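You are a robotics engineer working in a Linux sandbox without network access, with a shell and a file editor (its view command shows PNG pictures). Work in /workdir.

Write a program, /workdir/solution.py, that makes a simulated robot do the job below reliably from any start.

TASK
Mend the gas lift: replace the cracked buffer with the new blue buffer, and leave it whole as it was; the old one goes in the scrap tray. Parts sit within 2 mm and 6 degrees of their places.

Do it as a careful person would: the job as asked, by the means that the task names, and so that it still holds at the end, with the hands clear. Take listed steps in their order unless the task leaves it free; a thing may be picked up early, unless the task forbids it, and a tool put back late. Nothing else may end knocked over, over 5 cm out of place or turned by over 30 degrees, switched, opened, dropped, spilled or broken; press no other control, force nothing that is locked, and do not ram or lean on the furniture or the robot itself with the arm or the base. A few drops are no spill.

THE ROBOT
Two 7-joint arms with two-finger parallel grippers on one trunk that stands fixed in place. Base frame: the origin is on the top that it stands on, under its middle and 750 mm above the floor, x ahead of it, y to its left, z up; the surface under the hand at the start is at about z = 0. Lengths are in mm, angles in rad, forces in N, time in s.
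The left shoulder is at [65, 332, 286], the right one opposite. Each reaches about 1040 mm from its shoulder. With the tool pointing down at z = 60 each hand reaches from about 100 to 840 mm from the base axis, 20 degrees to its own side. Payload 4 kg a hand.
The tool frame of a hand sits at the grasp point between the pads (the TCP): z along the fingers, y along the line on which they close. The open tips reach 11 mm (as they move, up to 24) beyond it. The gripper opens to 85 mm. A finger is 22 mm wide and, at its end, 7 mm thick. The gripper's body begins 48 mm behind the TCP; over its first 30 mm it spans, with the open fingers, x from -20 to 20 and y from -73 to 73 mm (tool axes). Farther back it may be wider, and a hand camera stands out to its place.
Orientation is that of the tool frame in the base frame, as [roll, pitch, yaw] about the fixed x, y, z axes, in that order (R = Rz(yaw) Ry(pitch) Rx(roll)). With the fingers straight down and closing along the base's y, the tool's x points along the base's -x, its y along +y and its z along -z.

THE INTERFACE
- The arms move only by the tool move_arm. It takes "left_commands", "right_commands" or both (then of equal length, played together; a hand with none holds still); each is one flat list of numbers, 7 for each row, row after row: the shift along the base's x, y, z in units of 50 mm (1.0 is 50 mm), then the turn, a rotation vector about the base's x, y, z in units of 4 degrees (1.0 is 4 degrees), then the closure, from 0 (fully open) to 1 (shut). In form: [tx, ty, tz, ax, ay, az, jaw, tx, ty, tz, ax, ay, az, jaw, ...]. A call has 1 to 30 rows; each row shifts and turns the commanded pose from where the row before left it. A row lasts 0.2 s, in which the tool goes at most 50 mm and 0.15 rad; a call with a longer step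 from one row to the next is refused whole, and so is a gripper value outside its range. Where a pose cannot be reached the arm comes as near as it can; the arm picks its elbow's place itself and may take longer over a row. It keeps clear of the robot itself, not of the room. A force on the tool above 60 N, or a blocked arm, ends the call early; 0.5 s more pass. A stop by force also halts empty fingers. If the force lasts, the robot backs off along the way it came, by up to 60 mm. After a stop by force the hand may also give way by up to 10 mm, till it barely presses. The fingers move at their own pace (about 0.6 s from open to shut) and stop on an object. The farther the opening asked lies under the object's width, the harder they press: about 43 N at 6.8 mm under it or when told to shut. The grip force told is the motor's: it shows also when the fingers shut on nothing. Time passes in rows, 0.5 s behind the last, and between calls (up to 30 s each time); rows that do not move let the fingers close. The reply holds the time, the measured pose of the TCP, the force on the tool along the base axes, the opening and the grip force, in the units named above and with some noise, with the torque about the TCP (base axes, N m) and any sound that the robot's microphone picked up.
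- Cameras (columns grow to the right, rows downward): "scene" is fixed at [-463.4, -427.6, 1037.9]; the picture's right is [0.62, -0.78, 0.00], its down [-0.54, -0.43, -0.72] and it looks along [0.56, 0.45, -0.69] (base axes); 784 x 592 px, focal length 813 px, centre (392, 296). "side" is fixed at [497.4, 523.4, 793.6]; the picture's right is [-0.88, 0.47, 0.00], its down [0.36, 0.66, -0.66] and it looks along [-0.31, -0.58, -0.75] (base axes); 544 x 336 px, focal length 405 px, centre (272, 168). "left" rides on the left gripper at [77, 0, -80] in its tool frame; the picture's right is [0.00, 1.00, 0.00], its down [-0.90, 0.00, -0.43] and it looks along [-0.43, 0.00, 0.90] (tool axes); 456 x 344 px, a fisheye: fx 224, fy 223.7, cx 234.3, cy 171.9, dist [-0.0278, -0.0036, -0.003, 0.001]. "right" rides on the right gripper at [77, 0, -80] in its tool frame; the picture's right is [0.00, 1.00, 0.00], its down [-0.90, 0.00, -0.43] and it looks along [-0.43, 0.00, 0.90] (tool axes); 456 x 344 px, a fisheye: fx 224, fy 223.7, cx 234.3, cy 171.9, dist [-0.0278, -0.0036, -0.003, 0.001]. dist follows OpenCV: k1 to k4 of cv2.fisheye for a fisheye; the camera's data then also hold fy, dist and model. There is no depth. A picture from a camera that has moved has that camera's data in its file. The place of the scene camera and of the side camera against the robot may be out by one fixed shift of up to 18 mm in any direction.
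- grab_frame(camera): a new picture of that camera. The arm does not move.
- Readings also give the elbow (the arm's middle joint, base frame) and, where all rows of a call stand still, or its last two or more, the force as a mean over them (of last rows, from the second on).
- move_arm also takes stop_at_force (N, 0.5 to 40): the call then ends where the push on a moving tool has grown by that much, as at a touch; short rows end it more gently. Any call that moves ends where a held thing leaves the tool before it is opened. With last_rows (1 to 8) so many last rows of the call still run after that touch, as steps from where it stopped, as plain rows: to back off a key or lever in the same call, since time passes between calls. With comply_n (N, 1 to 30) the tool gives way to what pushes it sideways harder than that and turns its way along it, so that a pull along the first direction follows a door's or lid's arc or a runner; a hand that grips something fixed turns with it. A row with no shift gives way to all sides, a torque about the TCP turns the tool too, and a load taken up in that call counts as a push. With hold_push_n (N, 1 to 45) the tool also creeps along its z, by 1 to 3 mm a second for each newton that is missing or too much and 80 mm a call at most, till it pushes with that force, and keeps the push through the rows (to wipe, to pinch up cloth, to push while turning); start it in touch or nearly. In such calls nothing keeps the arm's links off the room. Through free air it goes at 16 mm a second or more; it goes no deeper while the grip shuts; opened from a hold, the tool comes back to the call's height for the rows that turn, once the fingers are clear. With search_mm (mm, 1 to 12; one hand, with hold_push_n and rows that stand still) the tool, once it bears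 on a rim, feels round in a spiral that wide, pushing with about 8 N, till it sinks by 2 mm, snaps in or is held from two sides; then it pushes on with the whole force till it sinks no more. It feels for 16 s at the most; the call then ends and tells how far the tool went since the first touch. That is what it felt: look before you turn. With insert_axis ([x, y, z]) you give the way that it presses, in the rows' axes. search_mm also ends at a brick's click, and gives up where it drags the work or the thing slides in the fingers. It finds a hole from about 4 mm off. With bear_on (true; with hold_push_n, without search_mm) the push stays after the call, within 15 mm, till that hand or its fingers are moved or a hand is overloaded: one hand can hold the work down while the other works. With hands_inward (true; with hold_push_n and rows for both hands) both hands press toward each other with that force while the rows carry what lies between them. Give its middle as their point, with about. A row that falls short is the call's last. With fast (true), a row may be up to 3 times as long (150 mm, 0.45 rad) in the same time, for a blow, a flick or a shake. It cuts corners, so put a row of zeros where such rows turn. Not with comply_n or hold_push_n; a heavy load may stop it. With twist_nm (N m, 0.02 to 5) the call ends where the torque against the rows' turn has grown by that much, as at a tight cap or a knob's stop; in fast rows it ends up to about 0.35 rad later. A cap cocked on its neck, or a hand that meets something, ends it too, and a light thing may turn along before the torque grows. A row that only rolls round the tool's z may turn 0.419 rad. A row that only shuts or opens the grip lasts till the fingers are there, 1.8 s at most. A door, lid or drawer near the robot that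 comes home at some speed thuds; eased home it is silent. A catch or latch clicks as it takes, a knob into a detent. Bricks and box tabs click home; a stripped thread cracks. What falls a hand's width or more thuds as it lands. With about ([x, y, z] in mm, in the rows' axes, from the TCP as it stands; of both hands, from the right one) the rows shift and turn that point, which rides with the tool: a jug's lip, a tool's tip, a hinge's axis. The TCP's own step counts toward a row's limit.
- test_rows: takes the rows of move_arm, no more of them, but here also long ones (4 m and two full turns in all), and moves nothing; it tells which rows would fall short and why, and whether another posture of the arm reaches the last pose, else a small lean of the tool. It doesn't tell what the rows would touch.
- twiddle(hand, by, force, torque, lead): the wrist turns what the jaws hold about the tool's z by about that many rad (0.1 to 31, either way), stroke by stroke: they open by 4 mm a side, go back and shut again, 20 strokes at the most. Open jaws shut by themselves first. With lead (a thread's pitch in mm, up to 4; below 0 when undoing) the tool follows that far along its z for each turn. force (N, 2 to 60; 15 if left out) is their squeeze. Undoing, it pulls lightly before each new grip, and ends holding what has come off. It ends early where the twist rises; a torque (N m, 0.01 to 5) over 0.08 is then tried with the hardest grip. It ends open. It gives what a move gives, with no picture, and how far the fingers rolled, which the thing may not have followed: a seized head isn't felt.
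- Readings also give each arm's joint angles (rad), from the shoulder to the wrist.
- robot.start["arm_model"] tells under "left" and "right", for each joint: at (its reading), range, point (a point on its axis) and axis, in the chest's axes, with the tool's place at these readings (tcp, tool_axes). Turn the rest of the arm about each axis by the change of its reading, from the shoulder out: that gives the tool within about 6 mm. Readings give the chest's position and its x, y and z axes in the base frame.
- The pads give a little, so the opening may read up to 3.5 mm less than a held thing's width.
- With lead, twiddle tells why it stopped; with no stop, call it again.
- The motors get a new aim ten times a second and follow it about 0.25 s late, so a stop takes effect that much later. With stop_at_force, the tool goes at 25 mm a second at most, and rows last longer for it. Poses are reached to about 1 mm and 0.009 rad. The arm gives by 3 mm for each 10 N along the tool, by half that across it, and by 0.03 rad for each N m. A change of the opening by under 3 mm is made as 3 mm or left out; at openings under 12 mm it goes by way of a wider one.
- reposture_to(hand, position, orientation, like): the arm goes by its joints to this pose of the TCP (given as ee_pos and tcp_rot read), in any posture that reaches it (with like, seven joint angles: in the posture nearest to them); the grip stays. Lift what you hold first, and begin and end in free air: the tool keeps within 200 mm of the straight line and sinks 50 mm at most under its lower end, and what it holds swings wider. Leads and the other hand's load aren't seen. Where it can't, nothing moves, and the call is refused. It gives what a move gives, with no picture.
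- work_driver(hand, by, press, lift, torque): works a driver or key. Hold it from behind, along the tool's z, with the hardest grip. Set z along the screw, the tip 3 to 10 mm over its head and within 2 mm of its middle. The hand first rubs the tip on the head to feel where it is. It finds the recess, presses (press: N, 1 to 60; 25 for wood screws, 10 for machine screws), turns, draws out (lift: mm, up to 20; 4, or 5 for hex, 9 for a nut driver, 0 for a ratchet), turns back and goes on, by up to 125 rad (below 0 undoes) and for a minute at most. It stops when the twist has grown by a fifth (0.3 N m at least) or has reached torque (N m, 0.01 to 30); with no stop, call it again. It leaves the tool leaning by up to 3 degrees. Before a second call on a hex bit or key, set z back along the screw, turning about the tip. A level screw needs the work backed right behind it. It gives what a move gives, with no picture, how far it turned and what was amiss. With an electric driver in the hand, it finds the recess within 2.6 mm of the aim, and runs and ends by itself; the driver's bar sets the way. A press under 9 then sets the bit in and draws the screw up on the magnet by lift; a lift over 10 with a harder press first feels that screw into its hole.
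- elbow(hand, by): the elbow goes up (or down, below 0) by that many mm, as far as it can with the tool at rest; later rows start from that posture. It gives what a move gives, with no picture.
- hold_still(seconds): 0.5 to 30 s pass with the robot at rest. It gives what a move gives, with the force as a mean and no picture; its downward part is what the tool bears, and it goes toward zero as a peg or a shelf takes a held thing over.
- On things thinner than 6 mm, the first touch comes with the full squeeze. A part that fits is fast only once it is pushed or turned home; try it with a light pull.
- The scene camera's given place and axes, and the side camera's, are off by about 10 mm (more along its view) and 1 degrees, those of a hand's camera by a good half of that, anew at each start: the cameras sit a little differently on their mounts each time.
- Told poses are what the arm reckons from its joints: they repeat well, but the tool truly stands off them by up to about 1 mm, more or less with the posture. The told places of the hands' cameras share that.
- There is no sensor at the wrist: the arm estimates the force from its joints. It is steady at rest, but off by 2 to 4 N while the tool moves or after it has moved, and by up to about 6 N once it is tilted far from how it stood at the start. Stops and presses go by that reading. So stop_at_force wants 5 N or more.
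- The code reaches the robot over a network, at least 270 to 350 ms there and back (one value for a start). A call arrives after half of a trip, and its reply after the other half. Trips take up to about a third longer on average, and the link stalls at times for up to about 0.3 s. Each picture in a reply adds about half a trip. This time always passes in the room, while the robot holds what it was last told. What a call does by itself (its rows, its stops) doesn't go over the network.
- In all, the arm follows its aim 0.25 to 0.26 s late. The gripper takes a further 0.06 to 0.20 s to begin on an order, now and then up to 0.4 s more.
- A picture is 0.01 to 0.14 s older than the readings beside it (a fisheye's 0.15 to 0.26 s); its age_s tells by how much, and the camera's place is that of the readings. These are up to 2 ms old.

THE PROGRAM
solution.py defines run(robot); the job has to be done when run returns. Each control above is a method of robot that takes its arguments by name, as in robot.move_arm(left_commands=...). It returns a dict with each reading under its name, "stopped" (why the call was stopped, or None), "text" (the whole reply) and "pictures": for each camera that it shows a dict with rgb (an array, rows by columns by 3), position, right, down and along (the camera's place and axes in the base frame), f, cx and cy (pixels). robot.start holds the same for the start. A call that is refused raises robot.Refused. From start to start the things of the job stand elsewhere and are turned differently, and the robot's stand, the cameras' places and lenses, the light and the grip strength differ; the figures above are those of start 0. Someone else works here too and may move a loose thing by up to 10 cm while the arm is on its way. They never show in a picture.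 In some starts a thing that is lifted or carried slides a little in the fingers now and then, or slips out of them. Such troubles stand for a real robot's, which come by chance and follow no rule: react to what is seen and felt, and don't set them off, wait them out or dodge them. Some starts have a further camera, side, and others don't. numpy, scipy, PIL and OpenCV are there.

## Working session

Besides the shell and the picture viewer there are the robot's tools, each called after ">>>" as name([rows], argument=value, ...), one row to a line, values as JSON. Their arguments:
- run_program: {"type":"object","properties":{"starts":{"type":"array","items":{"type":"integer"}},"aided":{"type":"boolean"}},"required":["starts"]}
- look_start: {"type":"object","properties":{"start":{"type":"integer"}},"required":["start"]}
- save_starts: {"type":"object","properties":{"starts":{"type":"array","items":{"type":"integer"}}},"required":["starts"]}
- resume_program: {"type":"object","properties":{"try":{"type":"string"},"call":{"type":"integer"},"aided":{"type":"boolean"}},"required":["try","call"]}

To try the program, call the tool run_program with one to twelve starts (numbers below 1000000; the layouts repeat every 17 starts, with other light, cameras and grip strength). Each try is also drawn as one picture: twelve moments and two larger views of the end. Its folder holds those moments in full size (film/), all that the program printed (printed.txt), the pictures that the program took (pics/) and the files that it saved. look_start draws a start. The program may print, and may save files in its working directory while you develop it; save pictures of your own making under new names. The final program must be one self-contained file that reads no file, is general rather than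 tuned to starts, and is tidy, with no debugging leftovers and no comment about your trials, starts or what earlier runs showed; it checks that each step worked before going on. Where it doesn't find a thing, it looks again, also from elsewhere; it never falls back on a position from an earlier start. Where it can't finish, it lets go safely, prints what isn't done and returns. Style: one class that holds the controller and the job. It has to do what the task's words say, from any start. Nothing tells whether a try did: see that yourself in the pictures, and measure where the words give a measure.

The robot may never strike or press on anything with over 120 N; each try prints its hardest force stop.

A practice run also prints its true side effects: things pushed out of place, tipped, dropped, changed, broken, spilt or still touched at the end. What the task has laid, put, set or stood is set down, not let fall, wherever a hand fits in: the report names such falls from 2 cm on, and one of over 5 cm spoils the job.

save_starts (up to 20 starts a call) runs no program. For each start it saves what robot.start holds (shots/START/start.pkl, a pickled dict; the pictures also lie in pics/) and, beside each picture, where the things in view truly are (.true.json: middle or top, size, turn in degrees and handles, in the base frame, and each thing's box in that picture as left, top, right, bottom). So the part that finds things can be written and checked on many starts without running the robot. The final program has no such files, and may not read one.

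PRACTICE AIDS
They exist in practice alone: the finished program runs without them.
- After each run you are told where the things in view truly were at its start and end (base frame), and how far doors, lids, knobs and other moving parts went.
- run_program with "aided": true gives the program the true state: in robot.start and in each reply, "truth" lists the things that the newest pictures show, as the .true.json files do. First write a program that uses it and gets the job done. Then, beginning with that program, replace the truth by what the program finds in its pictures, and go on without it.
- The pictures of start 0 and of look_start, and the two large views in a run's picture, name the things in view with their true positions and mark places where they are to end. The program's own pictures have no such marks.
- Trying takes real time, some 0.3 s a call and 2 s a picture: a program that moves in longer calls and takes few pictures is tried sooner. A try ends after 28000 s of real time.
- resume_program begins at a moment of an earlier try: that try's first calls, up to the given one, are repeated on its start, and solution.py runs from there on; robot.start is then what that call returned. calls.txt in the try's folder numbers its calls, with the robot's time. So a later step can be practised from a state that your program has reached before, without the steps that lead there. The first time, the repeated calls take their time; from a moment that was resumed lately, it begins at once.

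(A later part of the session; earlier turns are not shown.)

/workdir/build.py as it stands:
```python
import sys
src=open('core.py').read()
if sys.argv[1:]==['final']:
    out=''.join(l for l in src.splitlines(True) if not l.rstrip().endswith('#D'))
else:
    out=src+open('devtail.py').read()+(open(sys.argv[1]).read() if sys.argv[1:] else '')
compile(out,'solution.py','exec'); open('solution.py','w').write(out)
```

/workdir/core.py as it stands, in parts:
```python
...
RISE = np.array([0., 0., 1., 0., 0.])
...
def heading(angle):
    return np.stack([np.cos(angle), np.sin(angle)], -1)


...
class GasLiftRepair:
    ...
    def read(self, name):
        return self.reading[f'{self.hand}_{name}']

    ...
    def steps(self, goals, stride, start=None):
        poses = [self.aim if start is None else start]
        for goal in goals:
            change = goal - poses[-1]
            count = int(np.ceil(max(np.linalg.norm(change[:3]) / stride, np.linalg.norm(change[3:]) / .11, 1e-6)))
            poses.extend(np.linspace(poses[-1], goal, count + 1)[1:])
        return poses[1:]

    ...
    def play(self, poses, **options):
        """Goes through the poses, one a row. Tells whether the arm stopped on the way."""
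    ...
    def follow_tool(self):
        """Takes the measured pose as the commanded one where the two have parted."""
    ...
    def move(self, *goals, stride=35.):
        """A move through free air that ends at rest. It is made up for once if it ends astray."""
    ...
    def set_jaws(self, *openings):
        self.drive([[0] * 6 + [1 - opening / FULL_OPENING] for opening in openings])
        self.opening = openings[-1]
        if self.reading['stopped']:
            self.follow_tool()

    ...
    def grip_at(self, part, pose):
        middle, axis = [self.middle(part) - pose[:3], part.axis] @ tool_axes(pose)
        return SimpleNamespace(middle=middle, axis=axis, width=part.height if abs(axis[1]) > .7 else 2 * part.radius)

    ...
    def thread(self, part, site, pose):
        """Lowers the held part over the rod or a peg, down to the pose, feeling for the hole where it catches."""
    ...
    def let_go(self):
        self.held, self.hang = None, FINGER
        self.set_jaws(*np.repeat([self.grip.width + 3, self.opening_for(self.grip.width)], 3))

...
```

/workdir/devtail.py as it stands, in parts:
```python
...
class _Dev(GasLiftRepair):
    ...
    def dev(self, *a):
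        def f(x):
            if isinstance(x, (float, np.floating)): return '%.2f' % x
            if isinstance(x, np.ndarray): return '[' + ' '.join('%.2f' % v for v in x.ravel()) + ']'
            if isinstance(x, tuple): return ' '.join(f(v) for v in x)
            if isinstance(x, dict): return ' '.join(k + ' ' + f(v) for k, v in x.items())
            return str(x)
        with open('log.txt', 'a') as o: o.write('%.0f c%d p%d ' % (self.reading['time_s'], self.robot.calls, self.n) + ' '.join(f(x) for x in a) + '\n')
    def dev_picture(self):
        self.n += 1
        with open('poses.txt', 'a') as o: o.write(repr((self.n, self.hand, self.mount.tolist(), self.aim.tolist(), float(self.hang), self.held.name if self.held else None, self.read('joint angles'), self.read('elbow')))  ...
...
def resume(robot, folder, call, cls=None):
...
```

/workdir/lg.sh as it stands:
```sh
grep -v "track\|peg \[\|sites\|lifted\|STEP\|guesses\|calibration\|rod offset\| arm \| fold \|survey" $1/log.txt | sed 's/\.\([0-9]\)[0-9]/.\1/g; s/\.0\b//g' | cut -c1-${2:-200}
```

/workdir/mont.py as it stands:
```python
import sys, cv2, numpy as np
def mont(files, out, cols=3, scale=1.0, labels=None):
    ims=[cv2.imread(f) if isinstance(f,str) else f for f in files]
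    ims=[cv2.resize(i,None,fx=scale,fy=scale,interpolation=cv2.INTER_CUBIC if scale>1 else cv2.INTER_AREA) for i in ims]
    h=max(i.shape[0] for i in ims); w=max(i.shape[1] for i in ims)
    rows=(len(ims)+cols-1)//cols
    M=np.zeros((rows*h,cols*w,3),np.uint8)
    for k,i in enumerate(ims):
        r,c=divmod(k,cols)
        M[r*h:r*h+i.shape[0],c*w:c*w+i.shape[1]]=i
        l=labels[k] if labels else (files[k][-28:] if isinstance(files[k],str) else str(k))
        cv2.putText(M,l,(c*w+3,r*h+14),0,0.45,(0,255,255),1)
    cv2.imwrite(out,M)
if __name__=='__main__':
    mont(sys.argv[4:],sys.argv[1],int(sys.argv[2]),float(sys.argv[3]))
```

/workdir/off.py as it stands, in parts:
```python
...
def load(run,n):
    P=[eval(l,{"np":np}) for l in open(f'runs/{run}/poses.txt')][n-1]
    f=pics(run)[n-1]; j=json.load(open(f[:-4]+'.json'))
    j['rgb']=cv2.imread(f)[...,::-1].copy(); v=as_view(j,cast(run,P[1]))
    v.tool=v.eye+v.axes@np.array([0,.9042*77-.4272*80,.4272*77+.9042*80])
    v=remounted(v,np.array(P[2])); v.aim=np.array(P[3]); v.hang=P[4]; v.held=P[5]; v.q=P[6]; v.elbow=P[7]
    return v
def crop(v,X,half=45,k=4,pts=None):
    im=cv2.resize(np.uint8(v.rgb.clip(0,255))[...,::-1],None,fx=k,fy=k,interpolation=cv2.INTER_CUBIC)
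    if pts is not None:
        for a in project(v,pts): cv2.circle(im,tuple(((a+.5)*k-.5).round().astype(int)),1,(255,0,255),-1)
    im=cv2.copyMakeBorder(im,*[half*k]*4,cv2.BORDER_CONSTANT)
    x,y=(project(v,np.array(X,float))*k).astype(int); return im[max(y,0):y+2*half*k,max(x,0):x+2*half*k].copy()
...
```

```bash
cd /workdir && for s in 35 38; do echo == $s; sh lg.sh runs/047_start$s 150 | grep -B9 -A9 MISHAP | cut -c1-150; done; echo; grep -h " foot \|in hand bearing\|sight bearing" runs/047*/log.txt | cut -d' ' -f4- | sed 's/bearing on the lower washer/pair/' | sort | cut -c1-60 | paste - - - | column -t -s$'\t'
```

```text
== 35
182 c99 p19 in hand tube 1.5 -0.2 0.3 48.2
187 c101 p19 touch [0.3]
192 c104 p20 sight tube 0 [-1.3 0] 0.5 1
199 c108 p21 sight upper washer 23 [-0.8 -0.5] 0.4 1
199 c109 p21 plan bearing on the lower washer 0 [326.6 -82.1 199.5 -0 0] [331.1 -287 37.5 -0 0]
205 c112 p22 sight bearing on the lower washer seat [0.5 -0.2] 0.2 0.7
213 c115 p22 grip bearing on the lower washer 25.2 34.5 [1.1, -0.4, -0.4] [0.6 0.2 -0.3] [0, np.float64(-0.1848672607483658)]
218 c118 p23 foot 1
219 c119 p23 TEXT stopped in row 4 (left hand): the held thing left the tool; the commanded pose is now the measured one
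219 c119 p23 MISHAP the bearing on the lower washer slipped out of the fingers 18.7 [326.8 -81.7 249 -0 0]
226 c127 p26 sight bearing on the lower washer seat [0.5 -0.8] 0.2 0.6
226 c128 p26 plan bearing on the lower washer 0 [327.1 -82 199.5 -0 0] [331.1 -287.8 37.5 -0 0]
230 c131 p27 sight bearing on the lower washer seat [0.7 0.2] 0.3 0.7
238 c134 p27 grip bearing on the lower washer 25.2 34.4 [0.7, 0.1, -0.6] [-0.7 0 0.7] [0, np.float64(-0.1848672607483658)]
242 c137 p28 foot 1
249 c141 p29 in hand bearing on the lower washer 1.9 -0.2 0.4 24.8
256 c143 p29 touch [-8.2 -1.2]
258 c144 p29 touch [-8.3 -1.3]
258 c144 p29 down 0 -1.3 -8.3 [1.4, -1, 0.3]
== 38
315 c169 p32 plan bearing on the lower washer 0 [527.9 -305.7 37.5 -1.8 0] [389.6 -167.5 199.5 -1.8 0]
321 c172 p33 sight bearing on the lower washer 18 [0 -0.2] 0.3 1
328 c175 p33 grip bearing on the lower washer 25.1 39.6 [3.1, 0.7, 2.4] [-0.1 0.1 0.3] [0, np.float64(0.2761550315106875)]
337 c180 p34 in hand bearing on the lower washer 0.8 -0.2 0.4 25.1
345 c182 p34 touch [-28.5 0.5]
345 c182 p34 down 0 0.5 -28.5 [0.3, 0.5, 1.1]
349 c185 p35 sight bearing on the lower washer seat [-0.2 -0.5] 0.2 0.9
349 c186 p35 plan upper washer 0 [395.8 -334.4 43.3 -1.8 0] [389.9 -167.6 208.3 -1.8 0]
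355 c189 p36 sight upper washer 23 [-0.5 -0.5] 0.7 0.5
355 c189 p36 MISHAP the upper washer is not where it was 37.3 [395 -334.4 73.3 -1.8 0]
366 c198 p39 sight upper washer 23 [0.1 -0.5] 0.6 1
366 c199 p39 plan upper washer 0 [396.5 -333.8 43.3 -1.8 0] [389.3 -167.4 208.3 -1.8 0]
369 c202 p40 sight upper washer 23 [-0.1 0] 0.7 0.5
369 c202 p40 MISHAP the upper washer is not where it was 37.3 [396.5 -333.8 74.3 -1.8 0]
381 c211 p43 sight upper washer 23 [0.4 -0.1] 0.6 1
381 c212 p43 plan upper washer 0 [396.6 -334 43.3 -1.8 0] [389.1 -167.6 208.3 -1.8 0]
384 c215 p44 sight upper washer 23 [-0.8 0.2] 0.7 0.5
391 c218 p44 grip upper washer 25.7 38.6 [1.5, 0.6, 0.6] [0.5 -0.9 -0.9] [0, np.float64(0.2061863561120346)]
400 c223 p45 in hand upper washer 0.3 0.2 0.6 25.7
404 c225 p45 touch [-1.2 19.8]
406 c226 p45 touch [-1 20]
406 c226 p45 down 0 20 -1 [3.2, -1.7, 2.9]
417 c227 p45 TEXT the right tool went since the first touch: [0.7, -0.5, -0.2]
417 c227 p45 TEXT stopped in row 2 (right hand): it sank and bears again, or is held from two sides; the commanded pose is now the measured one
417 c227 p45 down 1 -0.2 -21.2 [-0.6, 1.7, 0.8]
422 c230 p46 sight upper washer seat [0.4 -0.3] 0.5 1
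422 c231 p46 plan tube 0 [289.6 -446 127 -1.8 0] [389.7 -167.6 192 -1.8 0]
428 c234 p47 sight tube 0 [0.2 -0.5] 0.5 0.1
428 c234 p47 MISHAP the tube is not where it was 70 [289.6 -446 165 -1.8 0]
437 c243 p50 sight tube 0 [0 -0.2] 0.5 0.6
437 c244 p50 plan tube 0 [289.6 -446.2 127 -1.8 0] [389.7 -167.6 192 -1.8 0]
440 c247 p51 sight tube 0 [0 -0.5] 0.5 0.3
448 c250 p51 grip tube 49.2 41.5 [1.3, 1.2, -0.3] [0.1 -0.3 -0] [0, np.float64(0.2736688659671193)]
458 c255 p52 in hand tube 1.1 0 0.3 49.2
470 c258 p52 touch [-2.9 16.1]
474 c259 p52 touch [-19.2 -0.2]
474 c259 p52 down 0 -0.2 -19.2 [1.3, 0, -0.9]
481 c262 p53 sight tube seat [-0.2 0.5] 0.6 1
bash: column: command not found
```

```bash
cd /workdir && python3 - <<'E'
from off import *
C=[]
for run,p,z in (('047_start39',22,20),('047_start39',23,186),('047_start38',36,24),('047_start38',39,24),('047_start38',47,127),('047_start38',50,127)):
    v=load(run,p); X=np.r_[v.aim[:2]+(15*heading(v.aim[3]) if p in (22,23,39,50) else 0)*-1,z]; C.append(crop(v,X,65,4))
mont(C,'v/b.png',3,1,['']*6)
E
grep -h " foot \|in hand bearing\|sight bearing" runs/047*/log.txt | cut -d' ' -f4- | sed 's/bearing on the lower washer/pair/' | sort | cut -c1-60 | paste - - - ; grep -n "c8[3-9] " runs/047_start39/log.txt | cut -c1-120; sed -n 80,90p runs/047_start39/calls.txt | cut -c1-100
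```

```text
foot 1.00	foot 1.00	foot 1.00
foot 1.00	foot 1.00	foot 1.00
foot 1.00	foot 1.00	foot 1.00
foot 1.00	foot 1.00	foot 1.00
in hand pair -0.16 -0.12 0.36 25.20	in hand pair -0.20 0.20 0.34 25.20	in hand pair -0.24 -1.07 0.26 24.80
in hand pair -0.29 -0.19 0.33 25.10	in hand pair -0.29 -0.19 0.36 25.30	in hand pair -0.75 0.35 0.40 25.50
in hand pair -0.88 0.30 0.38 24.80	in hand pair -1.23 -0.46 0.35 25.50	in hand pair 0.00 0.00 0.35 24.80
in hand pair 0.12 0.43 0.42 25.20	in hand pair 0.16 -0.53 0.39 25.30	in hand pair 0.30 0.27 0.37 25.60
in hand pair 0.35 -0.20 0.33 25.20	in hand pair 0.55 0.00 0.40 24.80	in hand pair 0.58 -0.07 0.47 25.70
in hand pair 0.75 0.40 0.41 25.50	in hand pair 0.76 -0.17 0.38 25.30	in hand pair 0.76 -0.17 0.39 25.50
in hand pair 0.82 -0.22 0.46 25.10	in hand pair 1.38 -0.28 0.36 25.50	in hand pair 1.58 -0.21 0.32 25.20
in hand pair 1.90 -0.20 0.40 24.80	sight pair 18.00 [-0.20 -0.40] 0.37 0.91	sight pair 18.00 [-0.20 -0.40] 0.45 0.79
sight pair 18.00 [-0.20 0.55] 0.42 0.83	sight pair 18.00 [-0.20 0.95] 0.36 1.00	sight pair 18.00 [-0.40 -0.75] 0.44 0.78
sight pair 18.00 [-0.40 -2.05] 0.38 0.78	sight pair 18.00 [-0.40 0.55] 0.42 0.73	sight pair 18.00 [-0.55 -0.20] 0.42 0.83
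sight pair 18.00 [-0.55 0.20] 0.36 0.93	sight pair 18.00 [-1.15 1.30] 0.40 0.88	sight pair 18.00 [0.00 -0.20] 0.36 1.00
sight pair 18.00 [0.00 -0.20] 0.39 0.94	sight pair 18.00 [0.00 0.00] 0.39 0.92	sight pair 18.00 [0.00 0.20] 0.42 0.87
sight pair 18.00 [0.00 0.20] 0.45 0.86	sight pair 18.00 [0.20 -0.20] 0.38 0.81	sight pair 18.00 [0.20 -0.55] 0.39 0.88
sight pair 18.00 [0.20 -0.75] 0.39 0.90	sight pair 18.00 [0.20 0.40] 0.43 0.75	sight pair 18.00 [0.35 -0.20] 0.45 0.85
sight pair 18.00 [0.40 0.95] 0.43 0.84	sight pair 18.00 [0.75 0.20] 0.42 0.87	sight pair seat [-0.20 -0.40] 0.26 0.91
sight pair seat [-0.20 -0.55] 0.25 0.91	sight pair seat [-0.35 -0.80] 0.26 0.83	sight pair seat [-0.35 -0.95] 0.24 0.91
sight pair seat [0.00 -0.40] 0.23 0.83	sight pair seat [0.00 0.00] 0.29 0.90	sight pair seat [0.20 -0.35] 0.32 0.85
sight pair seat [0.20 0.00] 0.30 0.87	sight pair seat [0.35 -0.55] 0.26 0.84	sight pair seat [0.35 0.20] 0.35 0.82
sight pair seat [0.35 0.35] 0.24 0.81	sight pair seat [0.35 0.40] 0.34 0.74	sight pair seat [0.35 0.40] 0.34 0.76
sight pair seat [0.40 0.00] 0.27 0.90	sight pair seat [0.40 1.35] 0.32 0.81	sight pair seat [0.55 -0.20] 0.25 0.78
sight pair seat [0.55 -0.75] 0.20 0.85	sight pair seat [0.55 -0.80] 0.23 0.67	sight pair seat [0.75 -0.20] 0.28 0.78
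sight pair seat [0.75 -0.55] 0.30 0.75	sight pair seat [0.75 0.20] 0.31 0.78	sight pair seat [0.95 0.20] 0.23 0.85
sight pair seat [0.95 0.75] 0.27 0.81	sight pair seat [1.35 -0.60] 0.25 0.76	
48:157 c84 p16 grip tube 49.20 28.10 [-0.1, -0.6, 1.8] [0.00 -0.29 0.50] [0, np.float64(-0.1208638723893251)]
49:160 c85 p16 lifted [-0.1, 0.2, -4.3] [0.07 -0.20 0.10]
50:169 c89 p17 track peg board [-0.43 -1.01 0.00] 0.56
51:169 c89 p17 in hand tube 1.39 -0.33 0.40 49.20
80 141.5 s grab_frame
81 142.8 s move_arm
82 149.6 s move_arm
83 153.5 s move_arm
84 157.0 s move_arm
85 159.5 s move_arm
86 163.6 s move_arm
87 163.9 s test_rows
88 169.0 s move_arm
89 169.4 s grab_frame
90 170.7 s move_arm
```

View /workdir/v/b.png

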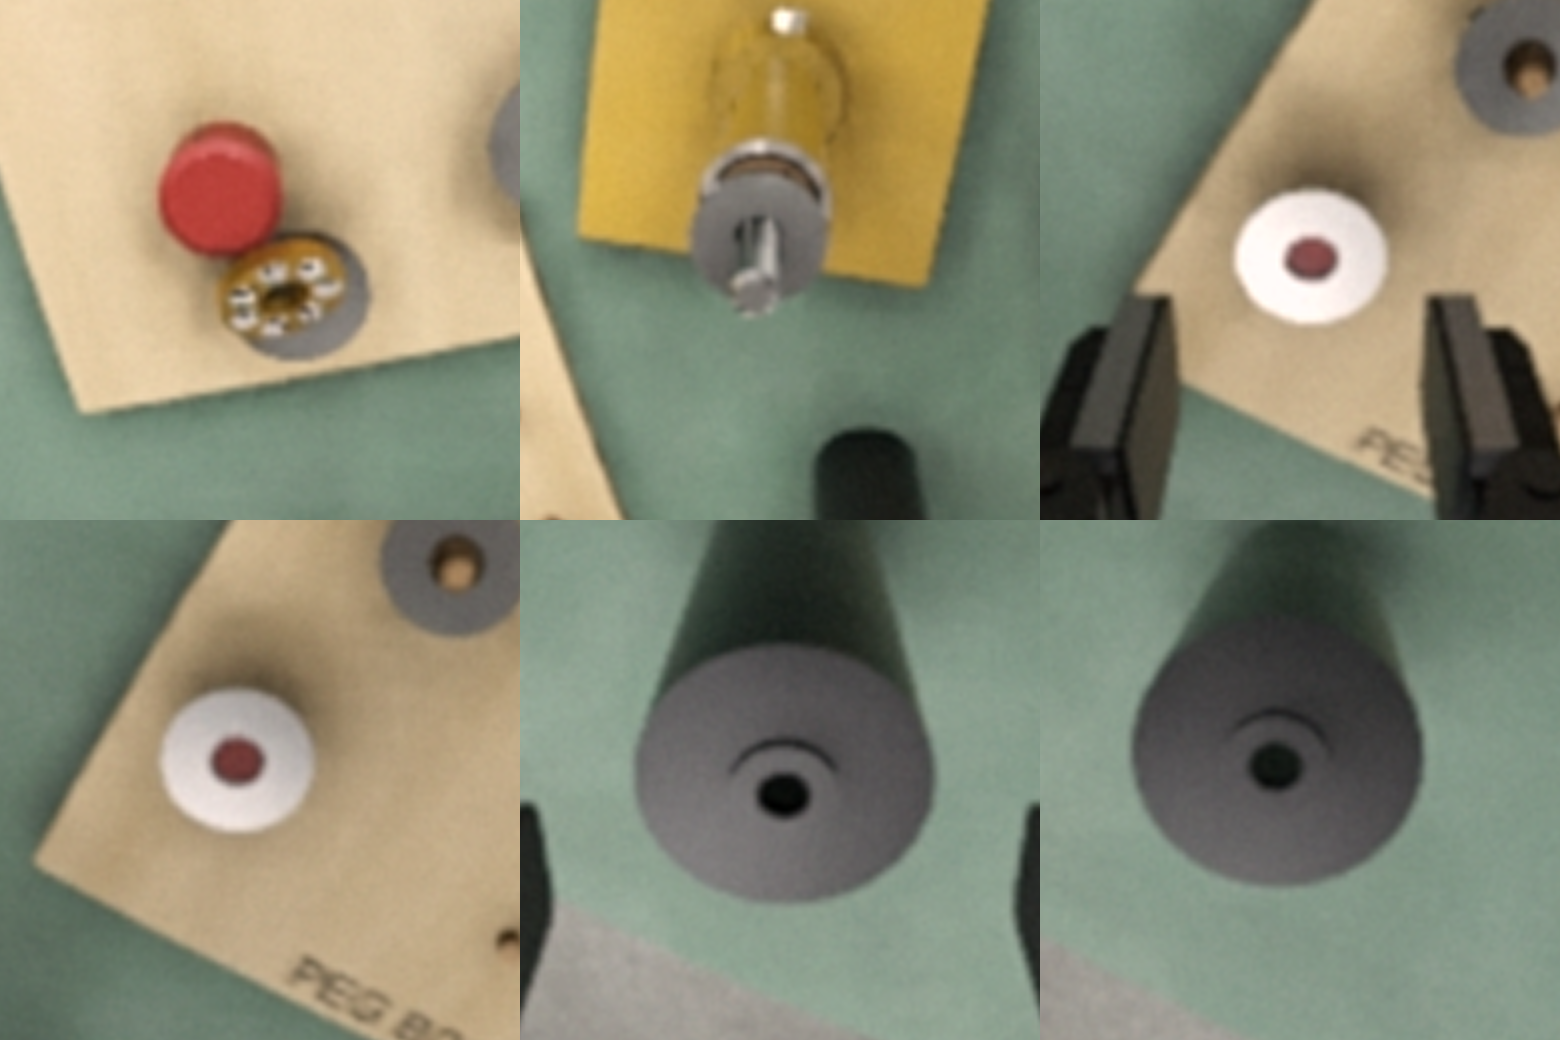

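```bash
cd /workdir && cat > p15.py <<'E'
def run(robot):
    j=resume(robot,'047_start39',76); t=j.tube; j.reading=robot.start; j.robot.calls=86; j.opening=43.
    j.aim=np.r_[j.read('ee_pos'),-.2,0]; j.follow_tool(); hover=j.aim.copy(); low=hover.copy(); low[2]=192.5
    j.grip=j.grip_at(t,low); j.held=t; j.hang=127.5; site=t.site
    def where(label):
        r=j.robot.grab_frame(camera=j.hand); j.dev_picture()
        j.dev('WHERE',label,j.aim,j.read('width'),[(t['name'],t['centre']) for t in r.get('truth',[]) if 'centre' in t and t['centre'][2]>150 and 'tube' not in t['name']])
    def peek():
        j.move(hover+np.r_[40*heading(-.2),0,0,0],stride=12); where('aside'); j.move(hover,stride=12)
    peek()
    for attempt in range(3):
        j.thread(t,site,low); j.let_go(); j.dev('released')
        j.play([low]*2); j.set_jaws(*np.repeat(50+np.array([6,2.5,-1,-7]),[2,2,3,4])); j.held=t; j.hang=127.5
        j.play(j.steps([low+16*RISE],2)); j.move(hover,stride=12); peek()
E
python3 build.py p15.py
```

```text
(no output)
```

>>> resume_program(try="047_start39", call=86, aided=true)

```text
start 39: the program crashed; ended at 164 s after 0 calls; force stops 0; side effects: gl tube is still touched; picture: runs/048_start39/film.png
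truly, at the start (base frame, mm): gas lift stand middle [179.0, 119.0, 105.0], turned -111.0 degrees; blue buffer middle [231.0, -175.0, 18.0], turned 152.0 degrees; outer tube middle [179.0, 119.0, 130.0], turned -111.0 degrees; thrust washer middle [179.0, 119.0, 197.0], turned -111.0 degrees; retaining cap middle [179.0, 119.0, 206.0], turned -111.0 degrees; scrap top [276.0, 282.0, 4.0], turned -90.0 degrees; gas lift leaflet middle [563.0, 48.0, 133.0], turned -96.0 degrees; peg board middle [295.0, -90.0, 13.0], turned -90.0 degrees
truly, at the end (base frame, mm): gas lift stand middle [179.0, 119.0, 105.0], turned -111.0 degrees; blue buffer middle [231.0, -175.0, 18.0], turned 152.0 degrees; thrust washer middle [178.0, 119.0, 181.0], turned -109.0 degrees; thrust washer middle [178.0, 119.0, 360.0], turned -111.0 degrees; outer tube middle [178.0, 119.0, 302.0], turned -111.0 degrees; thrust washer middle [355.0, -90.0, 19.0], turned -113.0 degrees; retaining cap middle [361.0, -145.0, 16.0], turned -115.0 degrees; cracked buffer middle [179.0, 119.0, 171.0], turned -112.0 degrees; scrap top [276.0, 282.0, 4.0], turned -90.0 degrees; scrap tray middle [276.0, 282.0, 15.0], turned -90.0 degrees; peg board middle [295.0, -90.0, 13.0], turned -90.0 degrees
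Traceback (most recent call last):
  File "solution.py", line 1457, in run
    j=resume(robot,'047_start39',76); t=j.tube; j.reading=robot.start; j.robot.calls=86; j.opening=43.
  File "solution.py", line 1441, in resume
    return upgrade(j)
  File "solution.py", line 1450, in upgrade
    for k, v in dict(axis=UP, stray=False, effort=0, bore=PARTS[p.name][2]).items(): vars(p).setdefault(k, v)
                                                          ~~~~~^^^^^^^^
KeyError: 'bearing on the lower washer'
```

```bash
cd /workdir && ls && wc -l core.py devtail.py && cat devtail.py && cat p15.py && cat build.py && cat edlib.py
```

```text
build.py
cam0.py
core.py
core_v1.py
core_v2.py
core_v3.py
core_v4.py
core_v5.py
core_v6.py
devtail.py
ds.py
e1.py
e10.py
e11.py
e12.py
e2.py
e3.py
e4.py
e5.py
e6.py
e7.py
e8.py
e9.py
ed1.py
ed2.py
ed3.py
ed4.py
ed5.py
edlib.py
job.py
lg.sh
lib0.py
mont.py
off.py
p1.py
p10.py
p11.py
p12.py
p13.py
p14.py
p15.py
p2.py
p3.py
p4.py
p5.py
p6.py
p7.py
p8.py
p9.py
pbase.py
pdrop.py
pics
runs
shots
solution.py
start0
t1.py
t10.py
t11.py
t12.py
t13.py
t14.py
t15.py
t16.py
t17.py
t18.py
t19.py
t2.py
t20.py
t21.py
t22.py
t23.py
t24.py
t25.py
t26.py
t27.py
t28.py
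t3.py
t4.py
t5.py
t6.py
t7.py
t8.py
t9.py
v
vis.py
 1390 core.py
   65 devtail.py
 1455 total

import pickle
np.set_printoptions(precision=2, suppress=True, linewidth=200)
class _Counting:
    def __init__(self, robot):
        self.inner, self.calls, self.start, self.Refused = robot, 0, robot.start, robot.Refused
    def __getattr__(self, name):
        def call(**kw):
            self.calls += 1
            return getattr(self.inner, name)(**kw)
        return call
class _Dev(GasLiftRepair):
    n = 0
    def __init__(self, robot):
        super().__init__(_Counting(robot))
    def dev(self, *a):
        def f(x):
            if isinstance(x, (float, np.floating)): return '%.2f' % x
            if isinstance(x, np.ndarray): return '[' + ' '.join('%.2f' % v for v in x.ravel()) + ']'
            if isinstance(x, tuple): return ' '.join(f(v) for v in x)
            if isinstance(x, dict): return ' '.join(k + ' ' + f(v) for k, v in x.items())
            return str(x)
        with open('log.txt', 'a') as o: o.write('%.0f c%d p%d ' % (self.reading['time_s'], self.robot.calls, self.n) + ' '.join(f(x) for x in a) + '\n')
    def dev_picture(self):
        self.n += 1
        with open('poses.txt', 'a') as o: o.write(repr((self.n, self.hand, self.mount.tolist(), self.aim.tolist(), float(self.hang), self.held.name if self.held else None, self.read('joint angles'), self.read('elbow'))) + '\n')
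    def dev_text(self):
        for l in self.reading['text'].split('\n'):
            if not l.startswith(('left_', 'right_', 'chest', 'time_s', 'left joints', 'right joints', 'stops so far')) and 'as much as was asked' not in l and l.strip(): self.dev('TEXT', l[:160])
    def dev_save(self):
        if not getattr(self, 'saved', False):
            pickle.dump(({k: v for k, v in dict(self.robot.start).items() if k != 'pictures'}, self.views), open('first.pkl', 'wb'))
            self.saved = True
        with open('states.pkl', 'ab') as o:
            pickle.dump((self.robot.calls, {k: (dict(v) if k == 'reading' else v) for k, v in vars(self).items() if k not in ('robot', 'views', 'saved', 'n', 'until', 'holds', 'table')}), o)
    def next_step(self):
        self.dev_save(); step = super().next_step()
        self.dev('STEP', step[0].name if step else None)
        return step
    def truth(self, *names):
        r = self.robot.grab_frame(camera=self.hand); self.dev_picture()
        return [(t['name'], t.get('centre'), t.get('tilt')) for t in r.get('truth', []) if any(n in t['name'] for n in names)]
def resume(robot, folder, call, cls=None):
    cls = cls or _Dev; j = cls.__new__(cls); j.robot = _Counting(robot); j.robot.calls = call
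    j.robot.start, j.views = pickle.load(open(f'/workdir/runs/{folder}/first.pkl', 'rb'))
    with open(f'/workdir/runs/{folder}/states.pkl', 'rb') as f:
        while True:
            c, state = pickle.load(f)
            if c == call: break
    vars(j).update(state)
    return upgrade(j)
def run(robot):
    j = _Dev(robot); j.run(); j.dev('END')
def upgrade(j):
    """Bring a state pickled by an older version up to date."""
    j.slabs = j.stand, j.board, j.tray
    for slab, floor in zip(j.slabs, (PLATE_TOP, BOARD_TOP, TRAY_FLOOR)): slab.floor = floor
    j.random = np.random.default_rng(0); j.grip = getattr(j, 'grip', None)
    for p in j.parts:
        for k, v in dict(axis=UP, stray=False, effort=0, bore=PARTS[p.name][2]).items(): vars(p).setdefault(k, v)
    if not hasattr(j, 'pair'):
        j.bearing, j.lower_washer = j.parts[4:6]; j.pair = j.stacked(j.bearing, j.lower_washer)
        if j.is_seat(j.bearing.site) and j.is_seat(j.lower_washer.site): j.parts[4:6] = [j.pair]
    if not getattr(j, 'table', None): j.map_table()
    return j
def run(robot):
    j=resume(robot,'047_start39',76); t=j.tube; j.reading=robot.start; j.robot.calls=86; j.opening=43.
    j.aim=np.r_[j.read('ee_pos'),-.2,0]; j.follow_tool(); hover=j.aim.copy(); low=hover.copy(); low[2]=192.5
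    j.grip=j.grip_at(t,low); j.held=t; j.hang=127.5; site=t.site
    def where(label):
        r=j.robot.grab_frame(camera=j.hand); j.dev_picture()
        j.dev('WHERE',label,j.aim,j.read('width'),[(t['name'],t['centre']) for t in r.get('truth',[]) if 'centre' in t and t['centre'][2]>150 and 'tube' not in t['name']])
    def peek():
        j.move(hover+np.r_[40*heading(-.2),0,0,0],stride=12); where('aside'); j.move(hover,stride=12)
    peek()
    for attempt in range(3):
        j.thread(t,site,low); j.let_go(); j.dev('released')
        j.play([low]*2); j.set_jaws(*np.repeat(50+np.array([6,2.5,-1,-7]),[2,2,3,4])); j.held=t; j.hang=127.5
        j.play(j.steps([low+16*RISE],2)); j.move(hover,stride=12); peek()
import sys
src=open('core.py').read()
if sys.argv[1:]==['final']:
    out=''.join(l for l in src.splitlines(True) if not l.rstrip().endswith('#D'))
else:
    out=src+open('devtail.py').read()+(open(sys.argv[1]).read() if sys.argv[1:] else '')
compile(out,'solution.py','exec'); open('solution.py','w').write(out)
s=open('core.py').read()
def rep(a,b):
    global s
    assert s.count(a)==1,(s.count(a),a)
    s=s.replace(a,b)
def between(a,b,new):
    global s
    i=s.index(a); k=s.index(b,i)
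    s=s[:i]+new+s[k:]
def save():
    open('core.py','w').write(s)
```

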